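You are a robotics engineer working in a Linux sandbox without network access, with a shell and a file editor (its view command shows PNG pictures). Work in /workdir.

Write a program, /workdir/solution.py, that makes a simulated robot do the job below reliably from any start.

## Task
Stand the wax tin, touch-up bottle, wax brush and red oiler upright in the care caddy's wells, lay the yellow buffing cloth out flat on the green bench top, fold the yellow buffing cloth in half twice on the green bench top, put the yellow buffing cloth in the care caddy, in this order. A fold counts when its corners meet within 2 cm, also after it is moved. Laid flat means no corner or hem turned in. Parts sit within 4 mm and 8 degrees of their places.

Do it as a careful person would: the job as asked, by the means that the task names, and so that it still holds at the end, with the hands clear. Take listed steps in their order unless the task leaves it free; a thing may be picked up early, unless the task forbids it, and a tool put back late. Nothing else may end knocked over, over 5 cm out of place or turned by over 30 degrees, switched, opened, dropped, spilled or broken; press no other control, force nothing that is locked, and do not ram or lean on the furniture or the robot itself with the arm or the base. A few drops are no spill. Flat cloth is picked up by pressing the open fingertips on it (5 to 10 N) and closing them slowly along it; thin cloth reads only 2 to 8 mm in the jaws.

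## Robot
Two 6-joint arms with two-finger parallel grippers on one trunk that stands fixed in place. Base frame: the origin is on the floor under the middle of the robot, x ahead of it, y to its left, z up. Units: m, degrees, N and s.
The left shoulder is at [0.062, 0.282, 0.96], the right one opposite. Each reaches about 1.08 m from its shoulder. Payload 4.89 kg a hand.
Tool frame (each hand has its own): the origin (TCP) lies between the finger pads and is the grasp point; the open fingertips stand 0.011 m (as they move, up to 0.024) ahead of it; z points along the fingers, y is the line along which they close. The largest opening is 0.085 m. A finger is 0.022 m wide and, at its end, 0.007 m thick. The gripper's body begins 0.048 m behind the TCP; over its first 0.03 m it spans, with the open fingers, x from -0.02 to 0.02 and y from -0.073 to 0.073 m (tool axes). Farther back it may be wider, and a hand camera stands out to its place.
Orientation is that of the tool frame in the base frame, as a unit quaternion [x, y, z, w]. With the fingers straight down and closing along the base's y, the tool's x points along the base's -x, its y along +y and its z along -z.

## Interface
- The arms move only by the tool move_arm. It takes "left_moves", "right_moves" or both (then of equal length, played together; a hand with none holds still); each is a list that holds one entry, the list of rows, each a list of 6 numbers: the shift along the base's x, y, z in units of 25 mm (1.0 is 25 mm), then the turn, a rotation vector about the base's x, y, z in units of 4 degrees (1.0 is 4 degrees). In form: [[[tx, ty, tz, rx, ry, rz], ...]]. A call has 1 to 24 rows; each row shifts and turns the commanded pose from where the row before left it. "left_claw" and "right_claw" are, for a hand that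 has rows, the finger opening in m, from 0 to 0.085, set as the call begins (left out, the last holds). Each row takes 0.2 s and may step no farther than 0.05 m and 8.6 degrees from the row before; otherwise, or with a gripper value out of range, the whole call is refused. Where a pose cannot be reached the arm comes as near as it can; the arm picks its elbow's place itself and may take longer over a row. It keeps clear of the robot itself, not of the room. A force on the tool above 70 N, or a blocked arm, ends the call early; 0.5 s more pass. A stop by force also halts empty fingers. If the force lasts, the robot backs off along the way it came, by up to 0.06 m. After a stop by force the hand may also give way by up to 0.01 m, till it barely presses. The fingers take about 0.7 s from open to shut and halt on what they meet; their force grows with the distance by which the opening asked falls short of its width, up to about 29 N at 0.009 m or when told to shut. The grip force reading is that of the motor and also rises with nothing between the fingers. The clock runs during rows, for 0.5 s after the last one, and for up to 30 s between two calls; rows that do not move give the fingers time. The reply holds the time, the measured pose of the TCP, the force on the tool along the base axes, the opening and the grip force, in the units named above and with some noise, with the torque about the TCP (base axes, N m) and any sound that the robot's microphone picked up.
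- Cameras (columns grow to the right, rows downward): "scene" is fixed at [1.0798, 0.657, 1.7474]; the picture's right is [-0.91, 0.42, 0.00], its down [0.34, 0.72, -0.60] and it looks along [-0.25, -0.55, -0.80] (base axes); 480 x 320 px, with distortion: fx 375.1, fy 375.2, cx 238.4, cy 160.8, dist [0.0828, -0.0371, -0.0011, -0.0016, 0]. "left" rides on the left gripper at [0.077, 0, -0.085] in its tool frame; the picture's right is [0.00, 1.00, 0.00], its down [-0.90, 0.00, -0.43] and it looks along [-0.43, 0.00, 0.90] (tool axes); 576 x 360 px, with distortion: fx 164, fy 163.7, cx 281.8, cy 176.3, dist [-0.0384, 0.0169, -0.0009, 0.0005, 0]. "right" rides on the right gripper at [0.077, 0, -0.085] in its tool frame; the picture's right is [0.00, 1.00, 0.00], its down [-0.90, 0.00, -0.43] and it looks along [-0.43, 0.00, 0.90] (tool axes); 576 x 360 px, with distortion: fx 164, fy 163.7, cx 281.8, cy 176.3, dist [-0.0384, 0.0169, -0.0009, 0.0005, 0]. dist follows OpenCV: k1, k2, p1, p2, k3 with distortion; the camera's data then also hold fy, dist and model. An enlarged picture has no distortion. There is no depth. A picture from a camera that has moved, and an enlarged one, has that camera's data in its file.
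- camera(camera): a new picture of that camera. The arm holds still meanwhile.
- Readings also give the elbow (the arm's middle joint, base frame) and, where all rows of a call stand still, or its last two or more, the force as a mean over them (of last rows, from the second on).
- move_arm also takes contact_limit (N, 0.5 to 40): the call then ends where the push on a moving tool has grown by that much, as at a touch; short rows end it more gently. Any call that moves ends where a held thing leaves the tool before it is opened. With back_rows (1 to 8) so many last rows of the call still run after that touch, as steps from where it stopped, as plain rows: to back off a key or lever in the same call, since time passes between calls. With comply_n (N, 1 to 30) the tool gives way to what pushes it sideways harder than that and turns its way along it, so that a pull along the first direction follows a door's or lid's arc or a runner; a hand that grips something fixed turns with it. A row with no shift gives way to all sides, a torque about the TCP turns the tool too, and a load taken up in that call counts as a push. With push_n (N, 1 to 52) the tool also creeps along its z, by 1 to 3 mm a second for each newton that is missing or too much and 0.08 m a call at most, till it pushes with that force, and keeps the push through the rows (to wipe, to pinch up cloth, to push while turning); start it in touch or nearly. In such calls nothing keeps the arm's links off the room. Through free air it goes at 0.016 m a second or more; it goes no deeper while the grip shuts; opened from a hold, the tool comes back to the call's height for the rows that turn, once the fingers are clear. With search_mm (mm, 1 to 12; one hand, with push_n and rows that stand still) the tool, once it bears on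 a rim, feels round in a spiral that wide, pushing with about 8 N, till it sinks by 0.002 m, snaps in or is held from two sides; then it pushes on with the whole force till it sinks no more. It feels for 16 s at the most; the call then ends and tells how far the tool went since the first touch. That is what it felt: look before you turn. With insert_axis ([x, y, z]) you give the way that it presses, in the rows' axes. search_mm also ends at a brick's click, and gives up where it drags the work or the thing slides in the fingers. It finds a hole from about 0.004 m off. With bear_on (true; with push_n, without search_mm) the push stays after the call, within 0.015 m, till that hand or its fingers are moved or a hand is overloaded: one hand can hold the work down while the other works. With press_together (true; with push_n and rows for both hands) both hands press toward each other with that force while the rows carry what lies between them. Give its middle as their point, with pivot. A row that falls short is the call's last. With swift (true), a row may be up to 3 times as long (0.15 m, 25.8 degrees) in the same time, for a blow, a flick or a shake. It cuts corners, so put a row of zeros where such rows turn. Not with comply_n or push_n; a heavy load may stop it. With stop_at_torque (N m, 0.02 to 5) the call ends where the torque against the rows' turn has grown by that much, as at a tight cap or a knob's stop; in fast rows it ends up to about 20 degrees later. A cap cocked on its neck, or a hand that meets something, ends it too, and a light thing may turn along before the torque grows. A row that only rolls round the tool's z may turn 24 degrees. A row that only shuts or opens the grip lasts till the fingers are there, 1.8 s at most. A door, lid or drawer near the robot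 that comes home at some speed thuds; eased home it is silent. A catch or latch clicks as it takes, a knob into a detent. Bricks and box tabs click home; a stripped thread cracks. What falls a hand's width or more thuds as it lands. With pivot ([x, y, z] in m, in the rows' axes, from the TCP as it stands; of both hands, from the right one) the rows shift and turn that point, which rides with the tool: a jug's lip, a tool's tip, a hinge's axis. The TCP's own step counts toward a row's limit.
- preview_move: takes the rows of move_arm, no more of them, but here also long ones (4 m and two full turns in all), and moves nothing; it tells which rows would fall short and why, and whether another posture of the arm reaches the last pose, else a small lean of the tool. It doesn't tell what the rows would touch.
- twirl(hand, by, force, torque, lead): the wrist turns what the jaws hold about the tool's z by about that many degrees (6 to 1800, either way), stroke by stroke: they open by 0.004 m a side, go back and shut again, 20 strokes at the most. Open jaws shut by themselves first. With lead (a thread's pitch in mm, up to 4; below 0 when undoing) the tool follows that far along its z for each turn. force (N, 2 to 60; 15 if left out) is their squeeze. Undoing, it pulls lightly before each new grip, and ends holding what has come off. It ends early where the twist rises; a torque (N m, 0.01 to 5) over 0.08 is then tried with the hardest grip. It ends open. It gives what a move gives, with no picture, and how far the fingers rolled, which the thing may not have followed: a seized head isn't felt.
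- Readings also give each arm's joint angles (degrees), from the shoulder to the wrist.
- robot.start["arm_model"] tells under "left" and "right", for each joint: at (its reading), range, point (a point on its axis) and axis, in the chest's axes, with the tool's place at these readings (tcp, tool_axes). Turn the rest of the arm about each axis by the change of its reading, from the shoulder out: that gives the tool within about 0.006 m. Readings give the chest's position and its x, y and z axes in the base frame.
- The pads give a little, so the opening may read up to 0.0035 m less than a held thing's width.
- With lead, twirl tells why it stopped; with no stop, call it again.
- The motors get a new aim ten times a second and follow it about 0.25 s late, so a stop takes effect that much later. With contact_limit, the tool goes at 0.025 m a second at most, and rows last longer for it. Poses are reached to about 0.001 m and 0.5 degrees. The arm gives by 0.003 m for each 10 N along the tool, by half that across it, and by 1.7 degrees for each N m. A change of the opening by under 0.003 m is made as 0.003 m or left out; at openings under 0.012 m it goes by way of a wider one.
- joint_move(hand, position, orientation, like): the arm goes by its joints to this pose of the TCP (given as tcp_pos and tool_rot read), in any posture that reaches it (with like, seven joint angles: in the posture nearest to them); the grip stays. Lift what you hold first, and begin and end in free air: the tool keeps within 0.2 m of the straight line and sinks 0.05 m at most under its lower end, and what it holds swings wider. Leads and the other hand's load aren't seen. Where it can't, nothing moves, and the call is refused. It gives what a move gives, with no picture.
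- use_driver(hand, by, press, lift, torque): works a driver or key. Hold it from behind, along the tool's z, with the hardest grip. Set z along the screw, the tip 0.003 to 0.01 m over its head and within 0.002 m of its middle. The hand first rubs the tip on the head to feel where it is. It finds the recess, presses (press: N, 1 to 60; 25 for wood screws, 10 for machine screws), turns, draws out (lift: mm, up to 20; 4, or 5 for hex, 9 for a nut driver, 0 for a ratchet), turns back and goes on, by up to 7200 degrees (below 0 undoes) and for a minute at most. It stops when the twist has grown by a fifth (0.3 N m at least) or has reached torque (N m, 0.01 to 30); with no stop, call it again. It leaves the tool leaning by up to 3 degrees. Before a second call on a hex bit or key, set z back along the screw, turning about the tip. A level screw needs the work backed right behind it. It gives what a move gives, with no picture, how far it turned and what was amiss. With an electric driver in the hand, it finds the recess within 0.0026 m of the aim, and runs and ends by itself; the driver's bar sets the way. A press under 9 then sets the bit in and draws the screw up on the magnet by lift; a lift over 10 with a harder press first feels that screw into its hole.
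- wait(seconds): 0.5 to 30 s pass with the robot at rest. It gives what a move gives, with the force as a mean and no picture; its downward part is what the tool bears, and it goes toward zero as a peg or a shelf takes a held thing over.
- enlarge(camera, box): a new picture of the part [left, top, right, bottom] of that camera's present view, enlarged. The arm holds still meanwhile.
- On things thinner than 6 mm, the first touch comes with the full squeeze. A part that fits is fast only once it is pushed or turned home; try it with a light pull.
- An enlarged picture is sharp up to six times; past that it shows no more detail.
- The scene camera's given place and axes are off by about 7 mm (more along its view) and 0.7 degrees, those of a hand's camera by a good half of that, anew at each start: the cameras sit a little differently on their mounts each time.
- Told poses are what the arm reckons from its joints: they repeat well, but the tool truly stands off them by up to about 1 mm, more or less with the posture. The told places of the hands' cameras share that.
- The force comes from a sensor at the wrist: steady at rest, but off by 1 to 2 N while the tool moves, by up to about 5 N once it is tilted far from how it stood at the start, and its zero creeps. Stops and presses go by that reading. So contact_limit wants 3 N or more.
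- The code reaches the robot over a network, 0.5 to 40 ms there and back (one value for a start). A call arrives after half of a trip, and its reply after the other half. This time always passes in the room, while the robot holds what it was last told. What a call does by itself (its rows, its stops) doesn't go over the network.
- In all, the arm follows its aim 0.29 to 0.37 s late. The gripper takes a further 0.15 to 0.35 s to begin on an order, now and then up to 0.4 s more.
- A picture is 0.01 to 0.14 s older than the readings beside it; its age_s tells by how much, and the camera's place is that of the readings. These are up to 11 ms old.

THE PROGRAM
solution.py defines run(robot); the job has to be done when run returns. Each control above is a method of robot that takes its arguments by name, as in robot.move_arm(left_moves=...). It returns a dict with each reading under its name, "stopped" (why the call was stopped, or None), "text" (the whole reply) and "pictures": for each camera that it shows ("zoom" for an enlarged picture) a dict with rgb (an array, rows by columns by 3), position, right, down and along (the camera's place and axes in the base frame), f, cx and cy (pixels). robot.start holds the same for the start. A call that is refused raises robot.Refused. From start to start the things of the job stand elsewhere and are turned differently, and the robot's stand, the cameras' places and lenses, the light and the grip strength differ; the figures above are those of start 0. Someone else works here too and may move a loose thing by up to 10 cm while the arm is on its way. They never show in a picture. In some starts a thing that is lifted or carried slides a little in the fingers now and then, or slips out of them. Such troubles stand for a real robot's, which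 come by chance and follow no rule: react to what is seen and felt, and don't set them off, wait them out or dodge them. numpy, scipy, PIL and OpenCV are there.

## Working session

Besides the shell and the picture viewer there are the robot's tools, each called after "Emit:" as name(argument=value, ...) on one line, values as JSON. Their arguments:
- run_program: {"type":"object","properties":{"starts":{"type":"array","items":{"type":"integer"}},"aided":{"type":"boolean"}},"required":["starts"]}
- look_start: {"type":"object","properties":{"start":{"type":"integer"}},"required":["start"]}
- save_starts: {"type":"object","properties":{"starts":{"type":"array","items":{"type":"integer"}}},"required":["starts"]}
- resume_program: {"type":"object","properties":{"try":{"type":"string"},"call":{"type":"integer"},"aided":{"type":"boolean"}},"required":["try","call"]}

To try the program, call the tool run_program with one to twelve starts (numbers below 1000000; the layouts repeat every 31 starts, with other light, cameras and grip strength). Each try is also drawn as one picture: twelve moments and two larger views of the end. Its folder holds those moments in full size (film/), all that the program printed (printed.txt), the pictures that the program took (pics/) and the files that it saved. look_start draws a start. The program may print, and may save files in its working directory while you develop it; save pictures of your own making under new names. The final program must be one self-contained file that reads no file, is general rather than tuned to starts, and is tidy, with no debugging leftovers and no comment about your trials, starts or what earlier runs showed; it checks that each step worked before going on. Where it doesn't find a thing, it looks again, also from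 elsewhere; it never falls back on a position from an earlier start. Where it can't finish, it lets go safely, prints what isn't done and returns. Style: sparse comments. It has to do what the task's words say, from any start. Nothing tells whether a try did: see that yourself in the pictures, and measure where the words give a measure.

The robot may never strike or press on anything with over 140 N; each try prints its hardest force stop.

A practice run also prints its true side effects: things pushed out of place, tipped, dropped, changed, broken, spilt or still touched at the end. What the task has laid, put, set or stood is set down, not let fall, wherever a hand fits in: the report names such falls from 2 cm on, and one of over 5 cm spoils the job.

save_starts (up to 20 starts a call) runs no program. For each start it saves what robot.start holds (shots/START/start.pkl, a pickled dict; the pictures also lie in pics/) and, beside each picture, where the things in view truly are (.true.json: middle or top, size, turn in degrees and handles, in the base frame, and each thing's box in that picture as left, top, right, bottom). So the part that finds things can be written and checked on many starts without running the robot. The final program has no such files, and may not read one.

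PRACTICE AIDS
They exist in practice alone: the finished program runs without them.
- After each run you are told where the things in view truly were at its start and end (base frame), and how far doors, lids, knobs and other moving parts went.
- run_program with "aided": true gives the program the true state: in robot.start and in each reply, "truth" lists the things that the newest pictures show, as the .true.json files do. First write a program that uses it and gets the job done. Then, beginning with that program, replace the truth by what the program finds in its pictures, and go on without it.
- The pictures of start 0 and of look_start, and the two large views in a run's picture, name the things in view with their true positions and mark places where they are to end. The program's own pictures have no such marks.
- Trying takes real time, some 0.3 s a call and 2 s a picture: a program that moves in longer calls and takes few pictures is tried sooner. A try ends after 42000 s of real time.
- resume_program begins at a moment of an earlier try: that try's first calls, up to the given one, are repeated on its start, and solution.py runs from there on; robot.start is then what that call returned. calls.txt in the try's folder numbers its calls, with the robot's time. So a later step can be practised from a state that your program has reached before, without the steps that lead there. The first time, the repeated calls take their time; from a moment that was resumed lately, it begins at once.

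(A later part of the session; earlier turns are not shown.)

```bash
cd /workdir; cat src/a_base.py src/b_arm.py src/c_view.py
```

```text
"""Fill the care caddy: stand four items in its wells, then spread, fold and stow the cloth."""
from collections import namedtuple

import cv2
import numpy as np
from scipy.ndimage import gaussian_filter1d, minimum_filter1d
from scipy.optimize import minimize
from scipy.spatial.transform import Rotation

BENCH_Z = 0.74
RIM_Z, FLOOR_Z = BENCH_Z + 0.026, BENCH_Z + 0.006
UP = np.array([0., 0., 1.])
SIDE = {'left': 1, 'right': -1}
OTHER = {'left': 'right', 'right': 'left'}


class Trouble(Exception):
    """A step did not go as planned."""


# ---------------------------------------------------------------- geometry

def vec(*a):
    return np.array(a, float)


def norm(v):
    return np.linalg.norm(v, axis=-1)


def unit(v):
    return v / (norm(v)[..., None] + 1e-12)


def heading(deg):
    a = np.radians(deg)
    return np.stack([np.cos(a), np.sin(a), 0 * a], -1)


def azimuth(v):
    return float(np.degrees(np.arctan2(v[1], v[0])))


def angle(a, b):
    return np.degrees(np.arccos(np.clip((unit(a) * unit(b)).sum(-1), -1, 1)))


def wrap(a, period=360.):
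    return (a + period / 2) % period - period / 2


def turn(axis, deg):
    return Rotation.from_rotvec(unit(axis) * np.radians(deg)).as_matrix()


def above(p, height):
    return vec(p[0], p[1], BENCH_Z + height)


def grid(*axes):
    return np.stack(np.meshgrid(*axes, indexing='ij'), -1)


def span(reach, step):
    n = int(round(reach / step))
    return np.arange(-n, n + 1) * step


def cube(centre, *half):
    return centre + grid(*[(-h, h) for h in half]).reshape(-1, len(half))


def tool(yaw=0., lean=0., toward=None):
    """Fingers down with the camera behind heading yaw, then leant to point toward a heading."""
    toward = yaw if toward is None else toward
    return turn(heading(toward - 90), lean) @ turn(UP, yaw) @ np.diag([-1., 1., -1.])


# ---------------------------------------------------------------- arm model

JOINT_RANGE = vec([-164, 164], [-89, 106], [0, 158], [-60, 267], [16, 164], [-170, 170])


def shoulder(hand):
    return vec(0.06, SIDE[hand] * 0.42, 0.96)


def tip(opening):
    """How far the fingertips stand ahead of the TCP."""
    return np.sqrt(0.057 ** 2 - (opening / 2 - 0.006) ** 2) - 0.033


def cross(a, b):
    return vec(a[1] * b[2] - a[2] * b[1], a[2] * b[0] - a[0] * b[2], a[0] * b[1] - a[1] * b[0])


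def joints(hand, pose):
    """Joint angles of the elbow-up posture, the left arm mirrored; None if out of reach."""
    p, R = pose
    mirror = vec(1, -SIDE[hand], 1)
    z, x = R[:, 2] * mirror, R[:, 0] * mirror
    wrist = (p - shoulder(hand)) * mirror - 0.2421 * z
    radius = np.hypot(wrist[0], wrist[1])
    if radius < 0.15:
        return None
    q1 = azimuth(wrist) - np.degrees(np.arcsin(0.134 / radius))
    out, across = heading(q1), heading(q1 + 90)
    link = unit(cross(z, across))
    u, h = (wrist - 0.1 * link) @ out, (wrist - 0.1 * link)[2]
    c = (u * u + h * h - 0.425 ** 2 - 0.392 ** 2) / (2 * 0.425 * 0.392)
    if abs(c) > 1:
        return None
    q3 = np.arccos(c)
    q2 = np.arctan2(u, h) - np.arctan2(0.392 * np.sin(q3), 0.425 + 0.392 * c)
    q4 = q2 + q3 + np.arctan2(link[2], link @ out)
    q5 = np.arccos(np.clip(z @ across, -1, 1))
    q6 = np.arctan2(cross(x, link) @ z, -link @ x)
    return np.r_[q1, np.degrees([q2, q3, q4, q5, q6])]


def reachable(hand, pose, bend=16., slack=0.):
    q = joints(hand, pose)
    return q is not None and q[2] > bend and bool(
        np.all((q > JOINT_RANGE[:, 0] - slack) & (q < JOINT_RANGE[:, 1] + slack)))


def radial(hand, p):
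    """The heading of the arm's plane when the hand is over p."""
    d = (p - shoulder(hand))[:2]
    return azimuth(d) + SIDE[hand] * np.degrees(np.arcsin(0.134 / max(norm(d), 0.2)))


def attitude(hand, pose):
    """Yaw, unwrapped to the wrist's range, and the lean as a level vector."""
    p, R = pose
    lean, toward = angle(R[:, 2], -UP), azimuth(R[:, 2])
    yaw = azimuth(turn(heading(toward - 90), -lean) @ R[:, 1]) - 90
    middle = radial(hand, p - 0.2421 * R[:, 2])
    return middle + wrap(yaw - middle), lean * heading(toward)


def blend(hand, a, b, steps):
    """Poses from a to b: the fingertips go straight and the wrist never winds past its end."""
    (yaw0, lean0), (yaw1, lean1) = attitude(hand, a), attitude(hand, b)
    start, end = a[0] + .02 * a[1][:, 2], b[0] + .02 * b[1][:, 2]
    upright = norm(a[1][2] - b[1][2]) < .03
    poses = []
    for t in np.arange(1, steps + 1) / steps:
        if upright:
            lean = turn(UP, t * (yaw1 - yaw0)) @ ((1 - t) * lean0 + t * turn(UP, yaw0 - yaw1) @ lean1)
        else:
            lean = (1 - t) * lean0 + t * lean1
        R = tool(yaw0 + t * (yaw1 - yaw0), norm(lean), azimuth(lean))
        poses.append((start + t * (end - start) - .02 * R[:, 2], R))
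    return poses


def shifted(pose, by):
    return pose[0] + by, pose[1]


def pointing(hand, point, yaw, least=0):
    """The least leant pose that brings the shut fingertips to a point."""
    for lean in range(least, 80, 2):
        R = tool(yaw, lean, radial(hand, point))
        pose = point - tip(0) * R[:, 2], R
        if reachable(hand, pose, 24):
            return pose
    raise Trouble(f'the {hand} hand cannot reach {point.round(2)}')


def hand_balls(opening):
    """Balls (x, y, z, radius) that cover the gripper, its camera and the wrist, in tool axes."""
    y, z = opening / 2, tip(opening)
    balls = [(0, 0, -.075, .03), (0, 0, -.12, .04), (0, 0, -.18, .04), (0, 0, -.25, .05),
             (.082, 0, -.096, .021), (-.042, 0, -.097, .026)]
    for s in (-1, 1):
        balls += [(0, s * (.035 + y * .6), -.045, .016), (0, s * .058, -.07, .018)]
        for x in (-1, 1):
            balls += [(x * .0075, s * (y + .0035), z - .0035, .0035), (x * .008, s * (y + .022), z - .053, .011)]
            balls += [(x * .004, s * (y + .007), z - back, .008) for back in (.013, .025, .037)]
    return np.array(balls)


def arm_balls(hand, pose, opening):
    balls = hand_balls(opening)
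    balls[:, :3] = pose[0] + balls[:, :3] @ pose[1].T
    q = joints(hand, pose)
    if q is None:
        return balls
    out, across = heading(-SIDE[hand] * q[0]), heading(-SIDE[hand] * (q[0] + 90))
    upper, fore = np.radians([q[1], q[1] + q[2]])
    elbow = shoulder(hand) + .425 * (np.sin(upper) * out + np.cos(upper) * UP)
    wrist = elbow + .392 * (np.sin(fore) * out + np.cos(fore) * UP)
    links = [(*(elbow + k * (wrist - elbow)), .045) for k in (.2, .4, .6, .8)]
    links += [(*(wrist + k * across), .048) for k in (-.02, .06, .14)]
    return np.vstack([balls, links, (*elbow, .07)])


def gap(a, b):
    return (norm(a[:, None, :3] - b[:, :3]) - a[:, 3:] - b[:, 3]).min()


# ---------------------------------------------------------------- pictures

COLOURS = {
    'green': ((0, 0, -.1), (.09, .09, .9)),
    'wood': ((.35, -.03, .4), (.07, .07, .9)),
    'yellow': ((.42, -.68, 0), (.13, .25, .9)),
    'red': ((1.15, 0, -.4), (.4, .12, .9)),
    'white': ((.23, .13, .5), (.09, .07, .7)),
    'navy': ((.03, .36, -.5), (.12, .13, .7)),
    'lid': ((.53, -.06, -.2), (.07, .06, .7)),
    'brown': ((.53, -.18, -.65), (.16, .08, .7)),
    'gold': ((.38, -.78, -.4), (.22, .3, .7)),
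    'tan': ((.35, -.12, .3), (.06, .06, .9)),
}


class View:
    """A picture with its camera model."""

    def __init__(self, data, green=0.):
        self.rgb, self.green = data['rgb'], green
        self.pos = np.array(data['position'], float)
        self.axes = np.array([data['right'], data['down'], data['along']], float)
        self.focal = vec(data['f'], data.get('fy', data['f']))
        self.centre = vec(data['cx'], data['cy'])
        self.dist = np.array(data.get('dist', np.zeros(5)), float)
        self.size = np.array(self.rgb.shape[1::-1])

    def corrected(self, mount):
        """Apply a mounting error, given as shift and turn in the camera's own axes."""
        self.pos = self.pos + mount[:3] @ self.axes
        self.axes = Rotation.from_rotvec(mount[3:]).as_matrix().T @ self.axes
        return self

    def px(self, points):
        c = (points - self.pos) @ self.axes.T
        depth = np.maximum(c[..., 2], 1e-3)
        x, y = np.clip(c[..., 0] / depth, -3, 3), np.clip(c[..., 1] / depth, -3, 3)
        k1, k2, p1, p2, _ = self.dist
        rr = np.minimum(x * x + y * y, 2 * ((self.size / self.focal / 2) ** 2).sum())
        gain = 1 + rr * (k1 + rr * k2)
        uv = np.stack([x * gain + 2 * p1 * x * y + p2 * (rr + 2 * x * x),
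                       y * gain + 2 * p2 * x * y + p1 * (rr + 2 * y * y)], -1)
        return np.where(c[..., 2:] > 1e-3, uv * self.focal + self.centre, -1e4)

    def ray(self, uv):
        K = np.array([[self.focal[0], 0, self.centre[0]], [0, self.focal[1], self.centre[1]], [0, 0, 1]])
        xy = cv2.undistortPoints(np.asarray(uv, float).reshape(-1, 1, 2), K, self.dist)[:, 0]
        return unit(np.c_[xy, np.ones(len(xy))] @ self.axes)

    def on(self, uv, z):
        d = self.ray(uv)
        return self.pos + d * (z - self.pos[2]) / np.minimum(d[:, 2:], -0.05)

    def logs(self, blur=1.):
        return np.log(cv2.GaussianBlur(self.rgb.astype(np.float32), (0, 0), blur) + 4)

    def tints(self, blur=1.):
        """Log red/green, log blue/green and log brightness, less those of the bench top."""
        return (self.logs(blur) @ vec((1, 0, 1 / 3), (-1, -1, 1 / 3), (0, 1, 1 / 3)) - self.green).astype(np.float32)

    def match(self, colour):
        mean, spread = COLOURS[colour]
        return np.exp(-.5 * (((self.tints() - mean) / spread) ** 2).sum(-1)).astype(np.float32)

    def shows(self, points):
        uv = self.px(points)
        return np.all((uv > 1) & (uv < self.size - 2), -1)


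def sample(image, uv, outside=0.):
    """Bilinear lookup of an image at an array of pixel positions."""
    flat = uv.reshape(-1, 2).astype(np.float32)
    padded = np.resize(flat, (-(-len(flat) // 1024), 1024, 2))
    values = cv2.remap(image, padded, None, cv2.INTER_LINEAR, borderValue=(outside,) * 4)
    return values.reshape(-1, *image.shape[2:])[:len(flat)].reshape(uv.shape[:-1] + image.shape[2:])


def segment(a, b, n):
    return np.asarray(a) + np.linspace(0.1, 0.9, n)[:, None] * (np.asarray(b) - a)


def image_normals(view, points, tangents):
    t = unit(view.px(points + 1e-4 * tangents) - view.px(points))
    return np.stack([t[:, 1], -t[:, 0]], -1)


def pad_edges(opening):
    """Points and tangents on the outline of both finger pads, in tool axes, dark side to the left."""
    y, z = opening / 2, tip(opening)
    x = .0095
    corners = np.array([(x, y + .0065, z - .004), (x, y + .0065, z), (x, y, z), (-x, y, z), (-x, y, z - .035)])
    points, tangents = [], []
    for s in (1, -1):
        for a, b, n in zip(corners * (1, s, 1), corners[1:] * (1, s, 1), (2, 12, 16, 12)):
            points.append(segment(a, b, n))
            tangents.append(np.tile(unit(b - a) * s, (n, 1)))
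    return np.vstack(points), np.vstack(tangents)


def mount_error(view, pose, opening):
    """Find how a hand camera really sits from where it shows the open finger pads."""
    p, R = pose
    points, tangents = pad_edges(opening)
    points = p + points @ R.T
    normals = image_normals(view, points, tangents @ R.T)
    pixel = view.focal[0] / 164

    def contrast(shifts, roll, grey, width):
        moved = view.pos + (points - view.pos - shifts[..., None, :] @ view.axes) @ turn(view.axes[2], roll)
        uv = view.px(moved)
        step = sample(grey, uv - normals * width) - sample(grey, uv + normals * width)
        return np.clip(step, -.2, .8).mean(-1)

    shifts = grid(*[span(.009, .00075)] * 3).reshape(-1, 3)
    start = shifts[np.argmax(contrast(shifts, 0, view.logs(.7 * pixel).mean(2), 1.5 * pixel))]
    grey = cv2.GaussianBlur(view.rgb.astype(np.float32).mean(2), (0, 0), .8)
    grey /= 2 * np.median(grey)
    best = minimize(lambda x: .002 * x[3] ** 2 - contrast(x[:3] / 1000, x[3], grey, 1.), np.r_[start * 1000, 0],
                    method='Powell', options=dict(xtol=.02, ftol=1e-4))
    return np.r_[best.x[:3] / 1000, 0, 0, np.radians(best.x[3])], -best.fun
```

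```bash
cd /workdir; cat src/d_rig.py
```

```text
# ---------------------------------------------------------------- the room and the robot

BENCH_SIZE = (.65, 1.04)
CADDY_HALF = vec(.112, .15)
WELL_ROW, TRAY_ROW, TRAY_HALF = .11, -.038, .106
Item = namedtuple('Item', 'radius height well bore grips')
ITEMS = {
    'wax tin': Item(.028, .041, -.0747, .029, (.025,)),
    'touch-up bottle': Item(.018, .086, -.0075, .019, (.030, .042)),
    'wax brush': Item(.013, .083, .0451, .0142, (.027, .044)),
    'red oiler': Item(.011, .084, .0911, .012, (.027, .036)),
}


def in_caddy(caddy, u, w, z):
    return vec(caddy[0], caddy[1], z) + u * heading(caddy[2]) + w * heading(caddy[2] + 90)


class World:
    """What is known of the bench, the caddy (x, y, yaw) and the things that stand about."""

    def __init__(self):
        self.front, self.back, self.right, self.left = .5, 1.2, -.6, .6
        self.caddy = None
        self.feet, self.posts = {}, {}
        self.surveys = 0

    def raster(self, step, heights):
        return grid(np.arange(self.front, self.back, step), np.arange(self.right, self.left + .04, step), heights)

    def place(self, name, foot):
        self.feet[name] = foot
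        self.posts[name] = [(foot[0], foot[1], ITEMS[name].radius, foot[2] + ITEMS[name].height)]

    def caddy_local(self, points):
        return (points - in_caddy(self.caddy, 0, 0, 0)) @ heading(self.caddy[2] + vec(0, 90)).T

    def caddy_distance(self, points):
        return (np.abs(self.caddy_local(points)) - CADDY_HALF).max(-1)

    def standing(self, skip=()):
        """Rows of x, y, radius and top for all that stands about."""
        return np.array([(9, 9, 0, 0)] + [post for name, posts in self.posts.items() if name not in skip for post in posts])

    def clearance(self, balls, skip=()):
        """Least distance of the balls from the room; fingertips may touch the bench."""
        P, r = balls[:, :3], balls[:, 3]
        finger = r < .01

        def solid(sideways, top):
            over = P[:, 2] - top
            return np.where((sideways > 0) & (over > 0), np.hypot(sideways, over), np.maximum(sideways, over))

        beside = self.front - P[:, 0]
        distances = [P[:, 1] - self.right + .02, self.back - P[:, 0], solid(beside, BENCH_Z - .02 * finger),
                     solid(np.maximum(beside, self.left + .07 - P[:, 1]), BENCH_Z + .07)]
        if self.caddy is not None and 'caddy' not in skip:
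            distances.append(solid(self.caddy_distance(P), RIM_Z - .008 * finger))
        posts = self.standing(skip)
        distances.append(solid(norm(P[:, :2] - posts[:, None, :2]) - posts[:, 2:3], posts[:, 3:]).min(0))
        return (np.array(distances) - r).min()


def well(world, name):
    return in_caddy(world.caddy, ITEMS[name].well, WELL_ROW, FLOOR_Z)


def seated(world, name):
    return name in world.feet and norm(world.feet[name] - well(world, name)) < .005


def distance_to_posts(world, points, name):
    posts = world.standing([name])
    return (norm(points[..., None, :2] - posts[:, :2]) - posts[:, 2]).min(-1)


class Rig:
    """The robot, with every path checked before it is run and every arrival after."""

    def __init__(self, robot):
        self.robot, self.now = robot, robot.start
        self.world = World()
        self.mount = {name: np.zeros(6) for name in ('scene', 'left', 'right')}
        self.green = dict.fromkeys(self.mount, 0.)
        self.lens = robot.start['pictures']

    def call(self, control, **arguments):
        try:
            reply = getattr(self.robot, control)(**arguments)
        except self.robot.Refused as refusal:
            raise Trouble(f'{control} was refused: {refusal}')
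        if 'left_tcp_pos' in reply:
            self.now = reply
        trace(self, control, reply)  #DEV
        return reply

    def pose(self, hand):
        return np.array(self.now[hand + '_tcp_pos']), Rotation.from_quat(self.now[hand + '_tool_rot']).as_matrix()

    def width(self, hand):
        return self.now[hand + '_grip_width']

    def tips(self, hand):
        p, R = self.pose(hand)
        return p + tip(self.width(hand)) * R[:, 2]

    def yaw(self, hand):
        return attitude(hand, self.pose(hand))[0]

    def track(self, paths, speed, starts=None):
        """Cut the legs of the hands' paths into rows that the robot accepts."""
        track = {hand: [starts[hand] if starts else self.pose(hand)] for hand in paths}
        for leg in range(max(map(len, paths.values()))):
            goals = {hand: path[min(leg, len(path) - 1)] for hand, path in paths.items()}
            steps = 1
            while True:
                poses = {hand: [track[hand][-1]] + blend(hand, track[hand][-1], goals[hand], steps) for hand in paths}
                rows = np.vstack([self.rows(p) for p in poses.values()])
                excess = max(norm(rows[:, :3]).max() * .125 / speed, norm(rows[:, 3:]).max() / 2.1)
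                if excess <= 1 and (steps > 1 or excess < .9):
                    break
                steps = max(steps + 1, int(steps * excess))
            for hand in paths:
                track[hand] += poses[hand][1:]
        return track

    @staticmethod
    def rows(poses):
        return np.array([np.r_[(q - p) / .025, Rotation.from_matrix(Q @ R.T).as_rotvec(degrees=True) / 4]
                         for (p, R), (q, Q) in zip(poses, poses[1:])])

    def fault(self, track, claw=None, skip=()):
        """Why a track must not be run, or None. It may start closer to things than it may come."""
        opening = {hand: max(self.width(hand), (claw or {}).get(hand, 0)) for hand in SIDE}
        balls = {hand: arm_balls(hand, self.pose(hand), opening[hand]) for hand in SIDE}
        least_gap = min(.012, gap(*balls.values()) - .003)
        least = {hand: min(.001, self.world.clearance(balls[hand], skip) - .002) for hand in track}
        for poses in list(zip(*track.values()))[1:]:
            for hand, pose in zip(track, poses):
                if not reachable(hand, pose, 4, 4):
                    return f'the {hand} hand would leave its reach at {pose[0].round(2)}'
                balls[hand] = arm_balls(hand, pose, opening[hand])
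                if self.world.clearance(balls[hand], skip) < least[hand]:
                    return f'the {hand} arm would touch something at {pose[0].round(2)}'
            if gap(*balls.values()) < least_gap:
                return f'the arms would meet at {poses[0][0].round(2)}'

    def move(self, paths, speed=.24, claw=None, rest=0, skip=(), touch=None, **options):
        """Run paths (lists of poses). With touch, stop at that force and tell whether it came."""
        track = self.track(paths, speed)
        fault = self.fault(track, claw, skip)
        if fault:
            raise Trouble(fault)
        rows = {hand: self.rows(poses).tolist() + [[0.] * 6] * rest for hand, poses in track.items()}
        options.update({hand + '_claw': float(opening) for hand, opening in (claw or {}).items()})
        if touch:
            options['contact_limit'] = touch
        for first in range(0, len(next(iter(rows.values()))), 24):
            moves = {hand + '_moves': [rows[hand][first:first + 24]] for hand in rows}
            stopped = self.call('move_arm', **moves, **options)['stopped']
            if stopped and touch and 'left the tool' not in stopped and 'passed its limit' not in stopped:
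                return True
            if stopped:
                raise Trouble(stopped)
            for hand, poses in track.items():
                p, R = poses[min(first + 24, len(poses) - 1)]
                if norm(self.pose(hand)[0] - p) > .012 or np.trace(self.pose(hand)[1] @ R.T) < 2.99:
                    raise Trouble(f'the {hand} hand did not arrive')
        return False

    def reach(self, hand, pose, opening):
        """Bring an empty hand to a pose, by a detour if the other arm is in the way."""
        away = unit((pose[0] - self.pose(OTHER[hand])[0]) * (1, 1, 0))
        home = unit((shoulder(hand) - pose[0]) * (1, 1, 0))
        paths = [[pose]] + [[shifted(pose, far * way + .03 * UP), pose]
                            for far in (.1, .2, .3) for way in (unit(away + home), away, home)]
        claw = {hand: opening}
        path = next((path for path in paths if not self.fault(self.track({hand: path}, .24), claw)), paths[0])
        self.move({hand: path}, claw=claw)

    def still(self, claw, rows=2, **options):
        """Set the fingers while the hands stay where they are."""
        for hand, opening in claw.items():
            options.update({hand + '_moves': [[[0.] * 6] * rows], hand + '_claw': float(opening)})
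        return self.call('move_arm', **options)

    def rise(self, hands, height, **options):
        """Draw the fingertips straight up to a height over the bench."""
        paths = {}
        for hand in hands:
            goal = above(self.tips(hand), height)
            if goal[2] > self.tips(hand)[2] + .004:
                pose = shifted(self.pose(hand), goal - self.tips(hand))
                paths[hand] = [pose if reachable(hand, pose, 9, 2) else pointing(hand, goal, self.yaw(hand))]
        if paths:
            self.move(paths, **options)

    def picture(self, camera, points=None):
        """A picture of the whole view, or enlarged to the given points."""
        if points is None:
            return View(self.call('camera', camera=camera)['pictures'][camera], self.green[camera]).corrected(self.mount[camera])
        whole = View(self.lens[camera])
        if camera != 'scene':
            p, R = self.pose(camera)
            whole.pos, whole.axes = p + R @ (.077, 0, -.085), vec((0, 1, 0), (-.903, 0, -.43), (-.43, 0, .903)) @ R.T
        uv = whole.corrected(self.mount[camera]).px(points)
        low = np.clip(np.floor(uv.min(0)), 0, whole.size - 24)
        high = np.clip(np.ceil(uv.max(0)), low + 24, whole.size)
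        reply = self.call('enlarge', camera=camera, box=[int(n) for n in (*low, *high)])
        return View(reply['pictures']['zoom'], self.green[camera]).corrected(self.mount[camera])

    def calibrate(self, hand):
        p, R = self.pose(hand)
        self.mount[hand] = np.zeros(6)
        view = self.picture(hand, p + cube(vec(0, 0, -.006), .026, .062, .02) @ R.T)
        self.mount[hand], contrast = mount_error(view, (p, R), min(self.width(hand), .085))
        note('mount', hand, (self.mount[hand] * 1000).round(1), round(contrast, 2))  #DEV
        return contrast > .1

    def park(self, *hands):
        self.rise(hands, .14)
        for hand in hands:
            pose = pointing(hand, vec(.47, .56, 1.02) if hand == 'left' else vec(.52, -.36, 1.02), 0)
            if norm(self.pose(hand)[0] - pose[0]) > .01 or self.width(hand) < .08:
                self.reach(hand, pose, .085)
```

```bash
cd /workdir; cat src/g_clothsee.py src/h_cloth.py src/i_fold.py
```

```text
# ---------------------------------------------------------------- seeing the cloth

CLOTH = 0.33
Corner = namedtuple('Corner', 'point inward angle flaw')


def yellow_contour(view):
    red, blue, _ = view.tints().transpose(2, 0, 1)
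    mask = cv2.morphologyEx(((red > .22) & (blue < -.27)).astype(np.uint8), cv2.MORPH_CLOSE, np.ones((3, 3), np.uint8))
    contours = cv2.findContours(mask, cv2.RETR_EXTERNAL, cv2.CHAIN_APPROX_NONE)[0]
    contour = max(contours, key=cv2.contourArea, default=None)
    if contour is None or cv2.contourArea(contour) < 150:
        raise Trouble('the cloth is not in view')
    return contour[:, 0].astype(float)


def outline(view, height=.002):
    """The cloth's outline on the bench, anticlockwise, a point every millimetre."""
    P = view.on(yellow_contour(view), BENCH_Z + height)
    P = gaussian_filter1d(P, 1., axis=0, mode='wrap')
    if cv2.contourArea(P[:, :2].astype(np.float32), True) < 0:
        P = P[::-1]
    P = np.vstack([P, P[:1]])
    along = np.r_[0, np.cumsum(norm(np.diff(P, axis=0)))]
    return np.stack([np.interp(np.arange(0, along[-1], .001), along, P[:, i]) for i in range(3)], -1)


def area(P):
    return cv2.contourArea(P[:, :2].astype(np.float32))


def fit_line(points):
    """Middle, direction (first point to last) and scatter."""
    middle = points.mean(0)
    _, spread, axes = np.linalg.svd(points - middle, full_matrices=False)
    return middle, axes[0] * np.sign(axes[0] @ (points[-1] - points[0])), spread[1] / np.sqrt(len(points))


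def meet(p, d, q, e):
    return p + d * cross(q - p, e)[2] / (cross(d, e)[2] + 1e-9)


def corners_of(view, P):
    """Pointed places of an outline, those most like a flat corner of the cloth first."""
    ahead, behind = np.roll(P, -16, 0) - P, np.roll(P, 16, 0) - P
    bend = np.where(np.cross(ahead, behind)[:, 2] > 0, angle(ahead, behind), 180)
    tints = view.tints()
    found = []
    for i in np.flatnonzero((bend == minimum_filter1d(bend, 25, mode='wrap')) & (bend < 145)):
        (p, d, rough_a), (q, e, rough_b) = [fit_line(P[(i + s * np.arange(5, 30)) % len(P)]) for s in (1, -1)]
        opening, inward = angle(d, e), unit(unit(p - P[i]) + unit(q - P[i]))
        near = P[(i + np.arange(-8, 9)) % len(P)]
        point = near[np.argmin(near @ inward)]
        around = point + .01 * heading(azimuth(-inward) + span(90, 30))
        if (sample(tints, view.px(around))[:, 1] > -.2).mean() < .8:
            continue
        inside = point + np.vstack([r * heading(azimuth(inward) + span(30, 10)) for r in (.012, .02, .028, .036)])
        blunt = min(norm(near - meet(p, d, q, e)).min(), .02)
        flaw = (max(blunt - .0015, 0) / .002 + max(rough_a + rough_b - .0005, 0) / .001 + max(opening - 97, 0) / 12
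                + max(78 - opening, 0) / 20 + sample(tints, view.px(inside))[:, 2].std() / .12)
        found.append(Corner(point, inward, opening, flaw))
    return sorted(found, key=lambda c: c.flaw)


def quadrangle(P):
    """The four corners, anticlockwise, of the straight sides that fit an outline best."""
    a = np.argmax(norm(P - P.mean(0)))
    P = np.roll(P, -a, 0)
    c = np.argmax(norm(P - P[0]))
    offset = np.cross(P[c] - P[0], P - P[0])[:, 2]
    ends = [0, np.argmin(offset), c, np.argmax(offset), len(P)]
    if min(np.diff(ends)) < 40:
        return None
    lines = [fit_line(P[i + (j - i) // 8:j - (j - i) // 8])[:2] for i, j in zip(ends, ends[1:])]
    return np.array([meet(*lines[i - 1], *lines[i]) for i in range(4)])


def sides(Q):
    return norm(np.roll(Q, -1, 0) - Q)


def unevenness(P):
    """How far an outline is from that of the cloth lying flat; up to 1 is flat."""
    Q = quadrangle(P)
    if Q is None:
        return 99.
    blunt = max(norm(P - corner).min() for corner in Q)
    skew = abs(norm(Q[0] - Q[2]) - norm(Q[1] - Q[3]))
    note('   shape', (sides(Q) * 1000).round(), 'blunt %.0f skew %.0f area %.3f' % (blunt * 1000, skew * 1000, area(P) / CLOTH ** 2))  #DEV
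    return max(blunt / .009, (CLOTH - sides(Q).min()) / .014, skew / .035, (1 - area(P) / CLOTH ** 2) / .05)


# ---------------------------------------------------------------- handling the cloth

JAW = .044
INSET = .013
RELEASE = [.005]  #DEV


def work_middle(world):
    """Where the cloth is to lie flat: at the front of the bench, left of the caddy."""
    caddy = caddy_points(world.caddy[None], cube(vec(0, 0), *CADDY_HALF), 0)[0, :, 1].max()
    return above((world.front + .2, min(max(caddy + .26, .11), world.left - .2)), 0)


def holds(rig, hand):
    return .0012 < rig.width(hand) < .025


def need_hold(rig, *hands):
    for hand in hands:
        if not holds(rig, hand):
            raise Trouble(f'the cloth is not in the {hand} hand')


def survey(rig, spot, half=.25):
    """Look down on the cloth with the left hand; gives the picture and the outline."""
    rig.park('right')
    rig.rise(['left'], .12)
    for _ in range(3):
        eye = above((min(spot[0] + .02, .95), np.clip(spot[1], 0, .5)), .14 + half / 2)
        rig.move({'left': [pointing('left', eye, 0)]}, claw={'left': .085})
        view = rig.picture('left', cube(spot, half, half, 0))
        try:
            P = outline(view)
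            if view.shows(P).all():
                break
        except Trouble:
            pass
        P = outline(rig.picture('left'))
        spot, half = (P.min(0) + P.max(0)) / 2, half + .04
    else:
        raise Trouble('the cloth is not wholly in view')
    show_cloth(rig, view, P)  #DEV
    return view, P


def on_cloth(point, yaw, lean, jaw):
    """The pose with both fingertips on the bench, either side of a point."""
    R = tool(yaw, lean)
    edge = .0095 * np.clip(lean / 10, -1, 1) * R[:, 0]
    return above(point, .001) - edge - tip(jaw) * R[:, 2], R


def corner_pose(rig, hand, corner, toward, jaw=JAW):
    """Astride a corner, closing along one of its hems, the outer finger just off the other."""
    half = np.clip(corner.angle / 2, 20, 45)
    options = [(angle(heading(azimuth(corner.inward) + side * half), toward) / 2 + abs(lean), side, lean)
               for side in (1, -1) for lean in range(-39, 40, 3)]
    for _, side, lean in sorted(options):
        along = azimuth(corner.inward) + side * half
        point = corner.point + (jaw / 2 - .002) * heading(along) + INSET * heading(along - 90 * side)
        pose = on_cloth(point, along + 90 * SIDE[hand], lean, jaw)
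        if (reachable(hand, pose, 20) and reachable(hand, shifted(pose, .125 * UP), 12)
                and rig.world.clearance(arm_balls(hand, pose, jaw)) > .003):
            return pose
    raise Trouble(f'the {hand} hand cannot get at the corner at {corner.point.round(2)}')


def closer_look(rig, hand, corner):
    view = rig.picture(hand, cube(corner.point, .06, .06, 0))
    P = outline(view)
    if norm(P - corner.point).min() > .03:
        raise Trouble('the corner is not where it was')
    near = [c for c in corners_of(view, P) if norm(c.point - corner.point) < .035]
    corner = min(near, key=lambda c: c.flaw + norm(c.point - corner.point) / .015,
                 default=corner._replace(point=P[np.argmin(norm(P - corner.point))]))
    show_corner(rig, hand, view, corner)  #DEV
    return corner


def press_and_close(rig, poses, jaw):
    """Press the open fingertips on the cloth and close them along it."""
    claw = {hand: jaw for hand in poses}
    rig.move({hand: [shifted(pose, .05 * UP), shifted(pose, .012 * UP)] for hand, pose in poses.items()}, .12, claw)
    for hand, pose in poses.items():
        rig.move({hand: [shifted(pose, -.006 * UP)]}, touch=4)
    rig.still(claw, 1, push_n=7)
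    rig.still({hand: 0 for hand in poses}, 3, push_n=7)
    note('   pinch', *['%s %.4f lean %.0f' % (h, rig.width(h), angle(p[1][:, 2], -UP)) for h, p in poses.items()])  #DEV
    return all(holds(rig, hand) for hand in poses)


def pinch(rig, hand, corner, toward):
    """Take a corner, with a larger bite after each miss; gives the corner as last seen."""
    for jaw in (JAW, .054, .066):
        rig.rise([hand], .085)
        rig.reach(hand, shifted(corner_pose(rig, hand, corner, toward, jaw), .09 * UP), .07)
        corner = closer_look(rig, hand, corner)
        if press_and_close(rig, {hand: corner_pose(rig, hand, corner, toward, jaw)}, jaw):
            return corner
        rig.still({hand: jaw})
    raise Trouble('the corner will not be pinched')


def let_go(rig, *hands, jaw=JAW):
    rig.still({hand: jaw for hand in hands}, 4)
    rig.rise(hands, .09, speed=.15)


def carry(rig, stops, speed=.2):
    """Lead the holding hands through stops: for each hand a list of (fingertip point, yaw)."""
    rig.move({hand: [pointing(hand, *stop) for stop in path] for hand, path in stops.items()}, speed)
    need_hold(rig, *stops)


def carry_between(rig, middles, length, speed=.15):
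    """The same for both hands side by side, a length apart."""
    carry(rig, {hand: [(middle + vec(0, s * length / 2, 0), rig.yaw(hand)) for middle in middles]
                for hand, s in SIDE.items()}, speed)


def stretch(rig):
    """Hold the cloth up between the hands and draw it just taut; gives the span."""
    middle = work_middle(rig.world) + (-.03, 0, .35)
    slack = np.clip(norm(rig.tips('left') - rig.tips('right')) - .01, .225, .33)
    rig.rise(SIDE, .06)
    line, start = rig.tips('left') - rig.tips('right'), (rig.tips('left') + rig.tips('right')) / 2
    length, slant = norm(line[:2]), azimuth(line)
    carry(rig, {hand: [(start + t * (middle - start) + s * (length + t * (slack - length)) / 2 * heading(slant + t * (90 - slant)),
                        rig.yaw(hand) + t * (90 - slant)) for t in (.25, .5, .75, 1)] for hand, s in SIDE.items()})
    rig.move({hand: [pointing(hand, middle + vec(0, s * .21, 0), rig.yaw(hand))] for hand, s in SIDE.items()}, .007, touch=3)
    need_hold(rig, *SIDE)
    length = norm(rig.tips('left') - rig.tips('right'))
    note('   taut %.3f' % length, rig.width('left'), rig.width('right'), 'yaws %.0f %.0f' % (rig.yaw('left'), rig.yaw('right')), 'F', rig.now['left_wrist_force'][1], rig.now['right_wrist_force'][1])  #DEV
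    show_cloth(rig)  #DEV
    return length - .004


def hanging_length(rig, hand):
    """How far the cloth hangs below a hand, seen from the other one."""
    top = rig.tips(hand)
    view = rig.picture(OTHER[hand])
    rays = view.ray(yellow_contour(view))
    level = unit((top - view.pos) * (1, 1, 0))
    heights = view.pos[2] + rays[:, 2] * ((top - view.pos) @ level) / np.maximum(rays @ level, .1)
    return float(np.clip(top[2] - heights.min(), .15, .46))


def take_tip(rig, hand, spot, way, toward):
    """Look round a spot and pinch the corner that sticks out farthest along a way."""
    rig.rise([hand], .1)
    rig.reach(hand, pointing(hand, above(spot + (.02, 0, 0) + .02 * way, .16), 0), .085)
    view = rig.picture(hand, cube(spot, .14, .14, 0))
    tips = [c for c in corners_of(view, outline(view)) if norm(c.point - spot) < .17 and c.inward @ way < 0]
    keep(view, tips, None, 'tip')  #DEV
    if not tips:
        raise Trouble('the end of the cloth is not to be seen')
    return pinch(rig, hand, max(tips, key=lambda c: c.point @ way / .012 - c.flaw), toward)


def draw_out(rig, corner):
    """Hang the cloth up, trail it and take its end, hand over hand, till opposite corners are held."""
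    hand = 'left'
    corner = pinch(rig, hand, corner, heading(azimuth(corner.inward) - 45))
    for last in (False, False, False, True):
        way = vec(0, SIDE[hand], 0)
        spot = above((rig.world.front + .15, min(work_middle(rig.world)[1] - .14 * SIDE[hand], .32)), 0)
        yaw = wrap(rig.yaw(hand) + azimuth(-way) - azimuth(corner.inward))
        watch = spot + (-.22, 0, .24) - .16 * way
        rig.rise([hand], .12)
        rig.reach(OTHER[hand], (watch, tool(azimuth(spot - watch), 65)), .085)
        rig.move({hand: [pointing(hand, above(spot, .48), yaw)]}, rest=2)
        need_hold(rig, hand)
        length = hanging_length(rig, hand)
        note('   hangs %.3f' % length, hand)  #DEV
        show_cloth(rig)  #DEV
        whole = last or length > .385
        stops = [(0, length + .01), (.08, length - .05), (.22, length - .1), (.3, max(length - .22, .06))]
        carry(rig, {hand: [(above(spot + ahead * way, height), yaw) for ahead, height in stops]}, .16)
        if not whole:
            carry(rig, {hand: [(above(spot + .3 * way, .012), yaw)]})
            let_go(rig, hand)
            rig.park(hand)
        hand = OTHER[hand]
        corner = take_tip(rig, hand, spot + .06 * way, -way, way - (1, 0, 0))
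        if whole:
            return


def take_hem(rig, length):
    """Lay the cloth down doubled over the held diagonal and move the left hand to its far corner."""
    middle = work_middle(rig.world)
    carry_between(rig, [middle + (x, 0, z) for x, z in ((0, .29), (-.06, .21), (-.14, .05), (-.14, .008))], length)
    let_go(rig, 'left')
    show_cloth(rig)  #DEV
    take_tip(rig, 'left', middle + (.04, 0, 0), vec(1, 0, 0), vec(-1, -1, 0))


def lay_flat(rig, length, way):
    """With a hem taut between the hands, trail the cloth over the bench and let it go."""
    end = work_middle(rig.world) + (way * (CLOTH / 2 - INSET), 0, RELEASE[0])
    run = .39 if way > 0 else min(np.sqrt(1.065 ** 2 - (end[1] - length / 2 + .42) ** 2) + .06 - end[0], .42)
    stops = ((run, .345), (run, .29), (0, 0)) if way > 0 else ((run, .345), (run, .32), (run - .08, .27), (0, 0))
    carry_between(rig, [end + (-way * back, 0, height) for back, height in stops], length)
    show_cloth(rig)  #DEV
    let_go(rig, *SIDE)


def hem_pairs(rig, corners):
    """Pairs of corners (left hand's, right hand's) that may end one hem, likeliest first."""
    pairs = []
    for a in corners:
        for b in corners:
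            line = a.point - b.point
            way = np.sign(cross(line, a.inward + b.inward)[2])
            if .2 < norm(line) < CLOTH + .03 and 10 < azimuth(line) < 150:
                try:
                    grips = [arm_balls(hand, corner_pose(rig, hand, c, -SIDE[hand] * line), .07) for hand, c in zip(SIDE, (a, b))]
                except Trouble:
                    continue
                if gap(*grips) > .025:
                    square = (angle(a.inward, heading(azimuth(-line) - 45 * way))
                              + angle(b.inward, heading(azimuth(line) + 45 * way)))
                    pairs.append((a.flaw + b.flaw + abs(CLOTH - norm(line)) / .04 + square / 40, way, a, b))
    return sorted(pairs, key=lambda pair: pair[0])


def give_up_hold(rig):
    """Lower whatever the hands still hold onto the bench, let it go and draw back."""
    middle = work_middle(rig.world)
    hands = [hand for hand in SIDE if holds(rig, hand)]
    empty = [hand for hand in SIDE if hand not in hands]
    if empty:
        rig.still({hand: max(rig.width(hand), .05) for hand in empty})
        rig.park(*empty)
    if any(rig.tips(hand)[2] > BENCH_Z + .03 for hand in hands):
        rig.move({hand: [pointing(hand, middle + (0, SIDE[hand] * .115, height), rig.yaw(hand))
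                         for height in (max(rig.tips(hand)[2] - BENCH_Z, .04), .02)] for hand in hands}, .15)
    if hands:
        let_go(rig, *hands, jaw=.05)
        rig.park(*hands)


def spread(rig):
    """Lay the cloth out flat; gives its corners."""
    mishaps = 0
    for attempt in range(ROUNDS):
        try:
            view, P = survey(rig, work_middle(rig.world))
            note('ROUND', attempt, 'call', rig.n)  #DEV
            if unevenness(P) < 1 + .1 * attempt:
                return quadrangle(P)
            corners = corners_of(view, P)
            pairs = hem_pairs(rig, corners[:8]) if area(P) > .7 * CLOTH ** 2 else []
            note('   flaws', [round(float(c.flaw), 1) for c in corners[:5]], 'pairs', [(round(float(p[0]), 1), int(p[1])) for p in pairs[:3]])  #DEV
            if pairs:
                _, way, a, b = pairs[mishaps % len(pairs)]
                pinch(rig, 'left', a, b.point - a.point)
                pinch(rig, 'right', b, a.point - b.point)
            elif corners:
                way = 1
                draw_out(rig, corners[mishaps % len(corners)])
            else:
                raise Trouble('the cloth shows no corner')
            mishaps = 0
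            length = stretch(rig)
            if length > .315:
                take_hem(rig, length)
                way, length = 1, stretch(rig)
            lay_flat(rig, length, way)
        except Trouble as trouble:
            note('TROUBLE', trouble)  #DEV
            mishaps += 1
            give_up_hold(rig)
    raise Trouble('the cloth does not lie flat')


# ---------------------------------------------------------------- folding and stowing

HANG = CLOTH / 2 - .005
OVERHANG = .04


def line_poses(rig, ends, way, moves, jaw):
    """Poses for both hands astride the ends of a line, fit for the moves that follow."""
    def options(hand, point):
        poses = [(abs(lean) / 12 + abs(wrap(yaw - radial(hand, point))) / 120, on_cloth(point, yaw, lean, jaw))
                 for yaw in azimuth(way) + vec(90, -90) for lean in range(-36, 37, 6)]
        return [(cost, pose) for cost, pose in poses if rig.world.clearance(arm_balls(hand, pose, jaw)) > .003
                and all(reachable(hand, shifted(pose, move), 14) for move in moves)]

    pairs = [(a + b, {'left': left, 'right': right}) for p, q in (ends, ends[::-1])
             for rights in [options('right', q)] for a, left in options('left', p) for b, right in rights]
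    for _, poses in sorted(pairs, key=lambda pair: pair[0]):
        if all(gap(*[arm_balls(hand, shifted(pose, move), jaw) for hand, pose in poses.items()]) > .018 for move in moves):
            return poses
    raise Trouble('the hands cannot both get at the fold line')


def fold(rig, Q, way, shift, layers):
    """Pinch both ends of the line that halves the cloth, lift it and lay it over along way."""
    Q = min((np.roll(Q, k, 0) for k in range(4)), key=lambda Q: angle(Q[1] - Q[0], way))
    ends = np.array([Q[0] + Q[1], Q[2] + Q[3]]) / 2
    along = unit(ends[1] - ends[0])
    way = cross(along, UP)
    jaw = .05
    stops = ((0, 0), (0, HANG + .03), (shift - .28, HANG + .02), (shift - .17, HANG - .035), (shift, .006))
    moves = [ahead * way + height * UP for ahead, height in stops]
    poses = line_poses(rig, ends + (.008 + .008 * layers) * vec(1, -1)[:, None] * along, way, moves, jaw)
    rig.park(*SIDE)
    for hand in sorted(poses, key=lambda hand: -poses[hand][0][0]):
        rig.reach(hand, shifted(poses[hand], .09 * UP), jaw)
    if not press_and_close(rig, poses, jaw):
        raise Trouble('the fold line will not be pinched')
    show_cloth(rig)  #DEV
    rig.move({hand: [shifted(pose, move) for move in moves[1:3]] for hand, pose in poses.items()}, .12, rest=3)
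    show_cloth(rig)  #DEV
    need_hold(rig, *SIDE)
    rig.move({hand: [shifted(pose, move) for move in moves[3:]] for hand, pose in poses.items()}, .1)
    let_go(rig, *SIDE, jaw=.04)


def slide_to_edge(rig, Q):
    """Press two fingertips on the folded cloth and slide it till its four corners jut over the front edge."""
    middle, stack = Q.mean(0), min(Q, key=lambda q: q[0] + q[1])
    twist = wrap(180 - azimuth(stack - middle))
    goal = vec(rig.world.front + norm(stack - middle) - OVERHANG, work_middle(rig.world)[1] - .04, BENCH_Z)
    start, end = on_cloth(middle, -twist / 2, 0, .07), on_cloth(goal, twist / 2, 0, .07)
    rig.park('right')
    rig.move({'left': [shifted(start, .08 * UP), shifted(start, .025 * UP)]}, claw={'left': .07})
    if not rig.move({'left': [shifted(start, -.005 * UP)]}, touch=4):
        raise Trouble('the fingers do not meet the folded cloth')
    depth = (rig.pose('left')[0] - start[0])[2] * UP
    rig.move({'left': [shifted(end, depth)]}, .05, push_n=4)
    rig.rise(['left'], .1, speed=.12)


def tray_path(rig, start):
    """The best way from a pose to trail the hanging cloth along a diagonal of the tray and draw back."""
    middle = in_caddy(rig.world.caddy, 0, TRAY_ROW, FLOOR_Z)
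    half = CLOTH / np.sqrt(8)
    hang = 2 * half - OVERHANG + .005
    options = [((diagonal > 0) - lean / 25 + abs(wrap(yaw + facing - radial('right', middle))) / 200, yaw, facing, lean)
               for diagonal in (-45, -135, 45, 135) for yaw in [rig.world.caddy[2] + diagonal]
               for facing in (90, -90) for lean in range(-20, 31, 10)]
    for _, yaw, facing, lean in sorted(options):
        way, R = heading(yaw), tool(yaw + facing, lean, yaw + 180)
        end = middle + (hang - half) * way + .012 * UP
        last = end - tip(0) * R[:, 2], R
        if not reachable('right', last, 20) or rig.world.clearance(arm_balls('right', last, .04), ['caddy']) < .004:
            continue
        try:
            path = [pointing('right', end - back * way + height * UP, yaw + facing)
                    for back, height in ((hang + .04, .28), (hang + .04, hang + .015), (hang - .03, hang - .045))]
        except Trouble:
            continue
        path += [last, shifted(last, .02 * way + .04 * UP), shifted(last, .11 * UP)]
        if not rig.fault(rig.track({'right': path}, .24, {'right': start}), {'right': .04}, ['caddy']):
            return path
    raise Trouble('the right hand cannot bring the cloth into the caddy')


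def stow(rig, stack):
    """Take the jutting corners by their faces and trail the folded cloth into the tray."""
    def level(lean, *by):
        R = tool(90, lean, 0)
        return vec(rig.world.front - .005, stack[1], BENCH_Z + .003) + by - tip(0) * R[:, 2], R

    rig.park('left')
    lift = [level(80, 0, 0, .03), level(45, .03, -.02, .14), level(20, .08, -.1, .28)]
    path = tray_path(rig, lift[-1])
    rig.move({'right': [level(20, -.06, 0, .18), level(80, -.06, 0, .02), level(80, -.05, 0, -.01)]}, claw={'right': .08})
    rig.move({'right': [level(80, -.01, 0, -.01), level(80, 0, 0, 0)]}, .08)
    keep(rig.picture('right'), tag='level')  #DEV
    rig.still({'right': 0}, 4)
    note('   level grip', rig.width('right'))  #DEV
    need_hold(rig, 'right')
    rig.move({'right': lift}, .12)
    show_cloth(rig)  #DEV
    rig.move({'right': path[:2]}, .15, rest=3)
    show_cloth(rig)  #DEV
    need_hold(rig, 'right')
    rig.move({'right': path[2:4]}, .1, skip=['caddy'])
    rig.still({'right': .04}, 4)
    rig.move({'right': path[4:]}, .1, skip=['caddy'])
```

```bash
cd /workdir; cat dev/x5.py dev/devlib.py dev/build.sh dev/cl.sh dev/att.py dev/guard2.py dev/mont.py
```

```text
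ROUNDS=6
def run(robot):
    rig=Rig(robot); variant=int(abs(robot.start['pictures']['scene']['position'][0])*1e4); RELEASE[0]=(.005,.016)[variant%2]; note('VARIANT',variant%2)
    for h in SIDE: rig.calibrate(h)
    find_things(rig)
    for name in ITEMS: stand_in_well(rig,name)
    note('ITEMS DONE',rig.n,rig.now['time_s']); rig.world.posts.pop('cloth',0)
    Q=spread(rig); note('FLAT',rig.n); M=Q.mean(0)
    fold(rig,Q,vec(1,0,0),-.01,1)
    view,P=survey(rig,M-(.06,0,0),.22); note('FOLD1',rig.n); unevenness(P)
    fold(rig,quadrangle(P),vec(0,1,0),.14,2)
    view,P=survey(rig,M+(-.09,.06,0),.16); note('FOLD2',rig.n); unevenness(P); Q=quadrangle(P)
    slide_to_edge(rig,Q)
    view,P=survey(rig,above((rig.world.front+.08,work_middle(rig.world)[1]-.04),0),.16); note('SLID',rig.n)
    stow(rig,P[np.argmin(P[:,0])])
    rig.rise(['right'],.16); keep(rig.picture('right',cube(in_caddy(rig.world.caddy,0,TRAY_ROW,FLOOR_Z),.16,.16,0)),tag='survey'); show_cloth(rig); note('STOWED'); rig.park('right')


import time
_T0=time.time()
def note(*a):
    with open('log.txt','a') as f: f.write(' '.join(map(str,a))+'\n')
Rig.n=0; Rig.truth=None
def trace(rig,control,r):
    rig.n+=1
    if r.get('truth'): rig.truth=r['truth']
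    extra=[l for l in r['text'].split('\n') if not l.startswith(('time_s','left_','right_','chest','left joints','right joints','taken','stops so far')) and 'times; it has' not in l and 'as much as was asked' not in l]
    if extra: note('   !',rig.n,control,' | '.join(extra)[:260])
def true(rig,name,key='centre'):
    return next((t for t in rig.truth or [] if name in t['name'] and key in t),None)
_K=[0]
def keep(view,marks=(),line=None,tag=''):
    im=view.rgb[...,::-1].copy()
    if line is not None: cv2.polylines(im,[view.px(line).round().astype(np.int32)],True,(255,0,255),1)
    for c in marks:
        a,b=view.px(np.array([c.point,c.point+.02*c.inward])).round().astype(int); cv2.line(im,tuple(a),tuple(b),(255,0,0),1,cv2.LINE_AA); cv2.putText(im,'%.1f'%c.flaw,tuple(a+(4,-4)),0,.5,(255,255,255),1,cv2.LINE_AA)
    _K[0]+=1; cv2.imwrite('v%02d_%s.jpg'%(_K[0],tag),im)
def show_cloth(rig,view=None,P=None):
    if view is not None: keep(view,corners_of(view,P)[:5],None,'survey')
    elif rig.truth: rig.picture('scene')
    t=true(rig,'cloth')
    if t: note('   cloth',[[round(1000*x) for x in (c[0],c[1],c[2]-.74)] for c in t['own_corners']],t['lies_open'],'top',round(1000*(t['top_z']-.74)),'t=%.0f/%.0f'%(rig.now['time_s'],time.time()-_T0))
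def show_corner(rig,hand,view,c):
    keep(view,[c],None,hand); t=true(rig,'cloth'); s=''
    if t:
        C=np.array(t['own_corners']); k=np.argmin(norm(C-c.point)); s='true %d off %s'%(k,((C[k]-c.point)*1000).round())
    note('   corner',hand,c.point[:2].round(3),'az %.0f angle %.0f flaw %.1f'%(azimuth(c.inward),c.angle,c.flaw),s)
def true_world(rig):
    rig.picture('scene'); W=rig.world; b=true(rig,'bench','top')['top']; c=true(rig,'caddy')
    W.front,W.back,W.right,W.left=b[0]-.315,b[0]+.315,b[1]-.51,b[1]+.51; W.caddy=vec(*c['centre'][:2],c['yaw'])
    for n,r,h,u in (('tin',.028,.041,-.0747),('bottle',.018,.086,-.0075),('brush',.013,.083,.0451),('oiler',.011,.084,.0911)):
        W.posts[n]=[(*in_caddy(W.caddy,u,WELL_ROW,0)[:2],r,FLOOR_Z+h)]
import pickle
_V=[]
def save(kind,rig,view,**k):
    _V.append(0); pickle.dump(dict(kind=kind,view=dict(view.__dict__),truth=rig.truth,poses={h:(*rig.pose(h),rig.width(h)) for h in SIDE},**k),open('d%02d.pkl'%len(_V),'wb'))
def off_truth(rig,name,foot):
    t=true(rig,name); return '' if not t else 'true '+str(((vec(*t['centre'][:2],t['foot_top_z'][0])-foot)*1000).round(1))
#!/bin/bash
# build.sh MAIN : dev build of solution.py
cd /workdir
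cat src/[a-y]_*.py dev/devlib.py $@ dev/guard2.py > solution.py && python3 -c "import solution"
#!/bin/bash
# cl.sh RUN [starts]: compact cloth log
cd /workdir; r=$1; shift
for d in $(if [ $# -gt 0 ]; then for s in $@; do echo runs/${r}_start$s; done; else ls -d runs/${r}_*; fi); do echo -n "== ${d##*t} $(grep VARIANT $d/log.txt)"; sed -n '/ITEMS DONE/,$p' $d/log.txt | python3 -c "
import sys,re
last=''
for l in sys.stdin:
    l=l.strip(); w=l.split()
    if not w: continue
    if w[0]=='cloth': last=re.search(r'\]\] ([\d.]+)',l).group(1)
    elif w[0] in('ROUND','FLAT','FOLD1','FOLD2','SLID','STOWED'): print('\n',w[0][0]+w[1] if w[0]=='ROUND' else l,'open',last,end=' ')
    elif w[0]=='shape': print(re.sub(r'[.\s]+(?=[\s\]])','',l[6:]),end=' ') if float(w[-1])>.6 or 1 and 0 else 0
    elif w[0]=='hangs': print('H'+w[1],end=' ')
    elif w[0]=='taut': print('T'+w[1],end=' ')
    elif w[0]=='pinch': print('/'.join(w[i][0]+'%.1f'%(1000*float(w[i+1])) for i in range(1,len(w),4)),end=' ')
    elif w[0]=='flaws': m=re.search(r'pairs \[(\(.*?\))',l); print(m.group(1).replace(' ','') if m else '',end=' ')
    elif w[0]=='TROUBLE' or 'Trouble:' in l or 'Error' in l: print('!'+l[8:70],end=' ')
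    elif w[0] in('level','real'): print(l,end=' ')
print()"; done

def attach(robot):
    rig=Rig(robot); rig.lens=dict(rig.lens)
    for h in ('scene','left','right'): rig.lens[h]=robot.camera(camera=h)['pictures'][h]
    rig.now=robot.wait(seconds=.5); true_world(rig)
    for h in SIDE:
        if rig.width(h)>.08: rig.calibrate(h)
    note('ITEMS DONE',work_middle(rig.world)); return rig
def own(rig):
    rig.picture('scene'); return np.array(true(rig,'cloth')['own_corners'])

_run=run
def run(robot):
    try: _run(robot)
    except Exception:
        import traceback; note('CRASH',traceback.format_exc())
    note('real %.0f'%(time.time()-_T0))
import sys,cv2,numpy as np,os
def mont(files,cols=3,out='/workdir/dev/m.png',W=576,H=360):
    ims=[]
    for f in files:
        im=cv2.imread(f) if isinstance(f,str) else f
        s=min(W/im.shape[1],H/im.shape[0])
        im=cv2.resize(im,None,fx=s,fy=s,interpolation=cv2.INTER_AREA if s<1 else cv2.INTER_CUBIC)
        c=np.zeros((H,W,3),np.uint8); c[:min(H,im.shape[0]),:min(W,im.shape[1])]=im[:H,:W]
        if isinstance(f,str): cv2.putText(c,os.path.basename(f)[:-4],(4,16),0,0.5,(255,255,0),1,cv2.LINE_AA)
        ims.append(c)
    while len(ims)%cols: ims.append(np.zeros((H,W,3),np.uint8))
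    cv2.imwrite(out,np.vstack([np.hstack(ims[i:i+cols]) for i in range(0,len(ims),cols)]))
if __name__=='__main__':
    a=sys.argv[1:]
    cols=int(a[0]); W=int(a[1]); mont(a[2:],cols,W=W,H=int(W*0.65))
```

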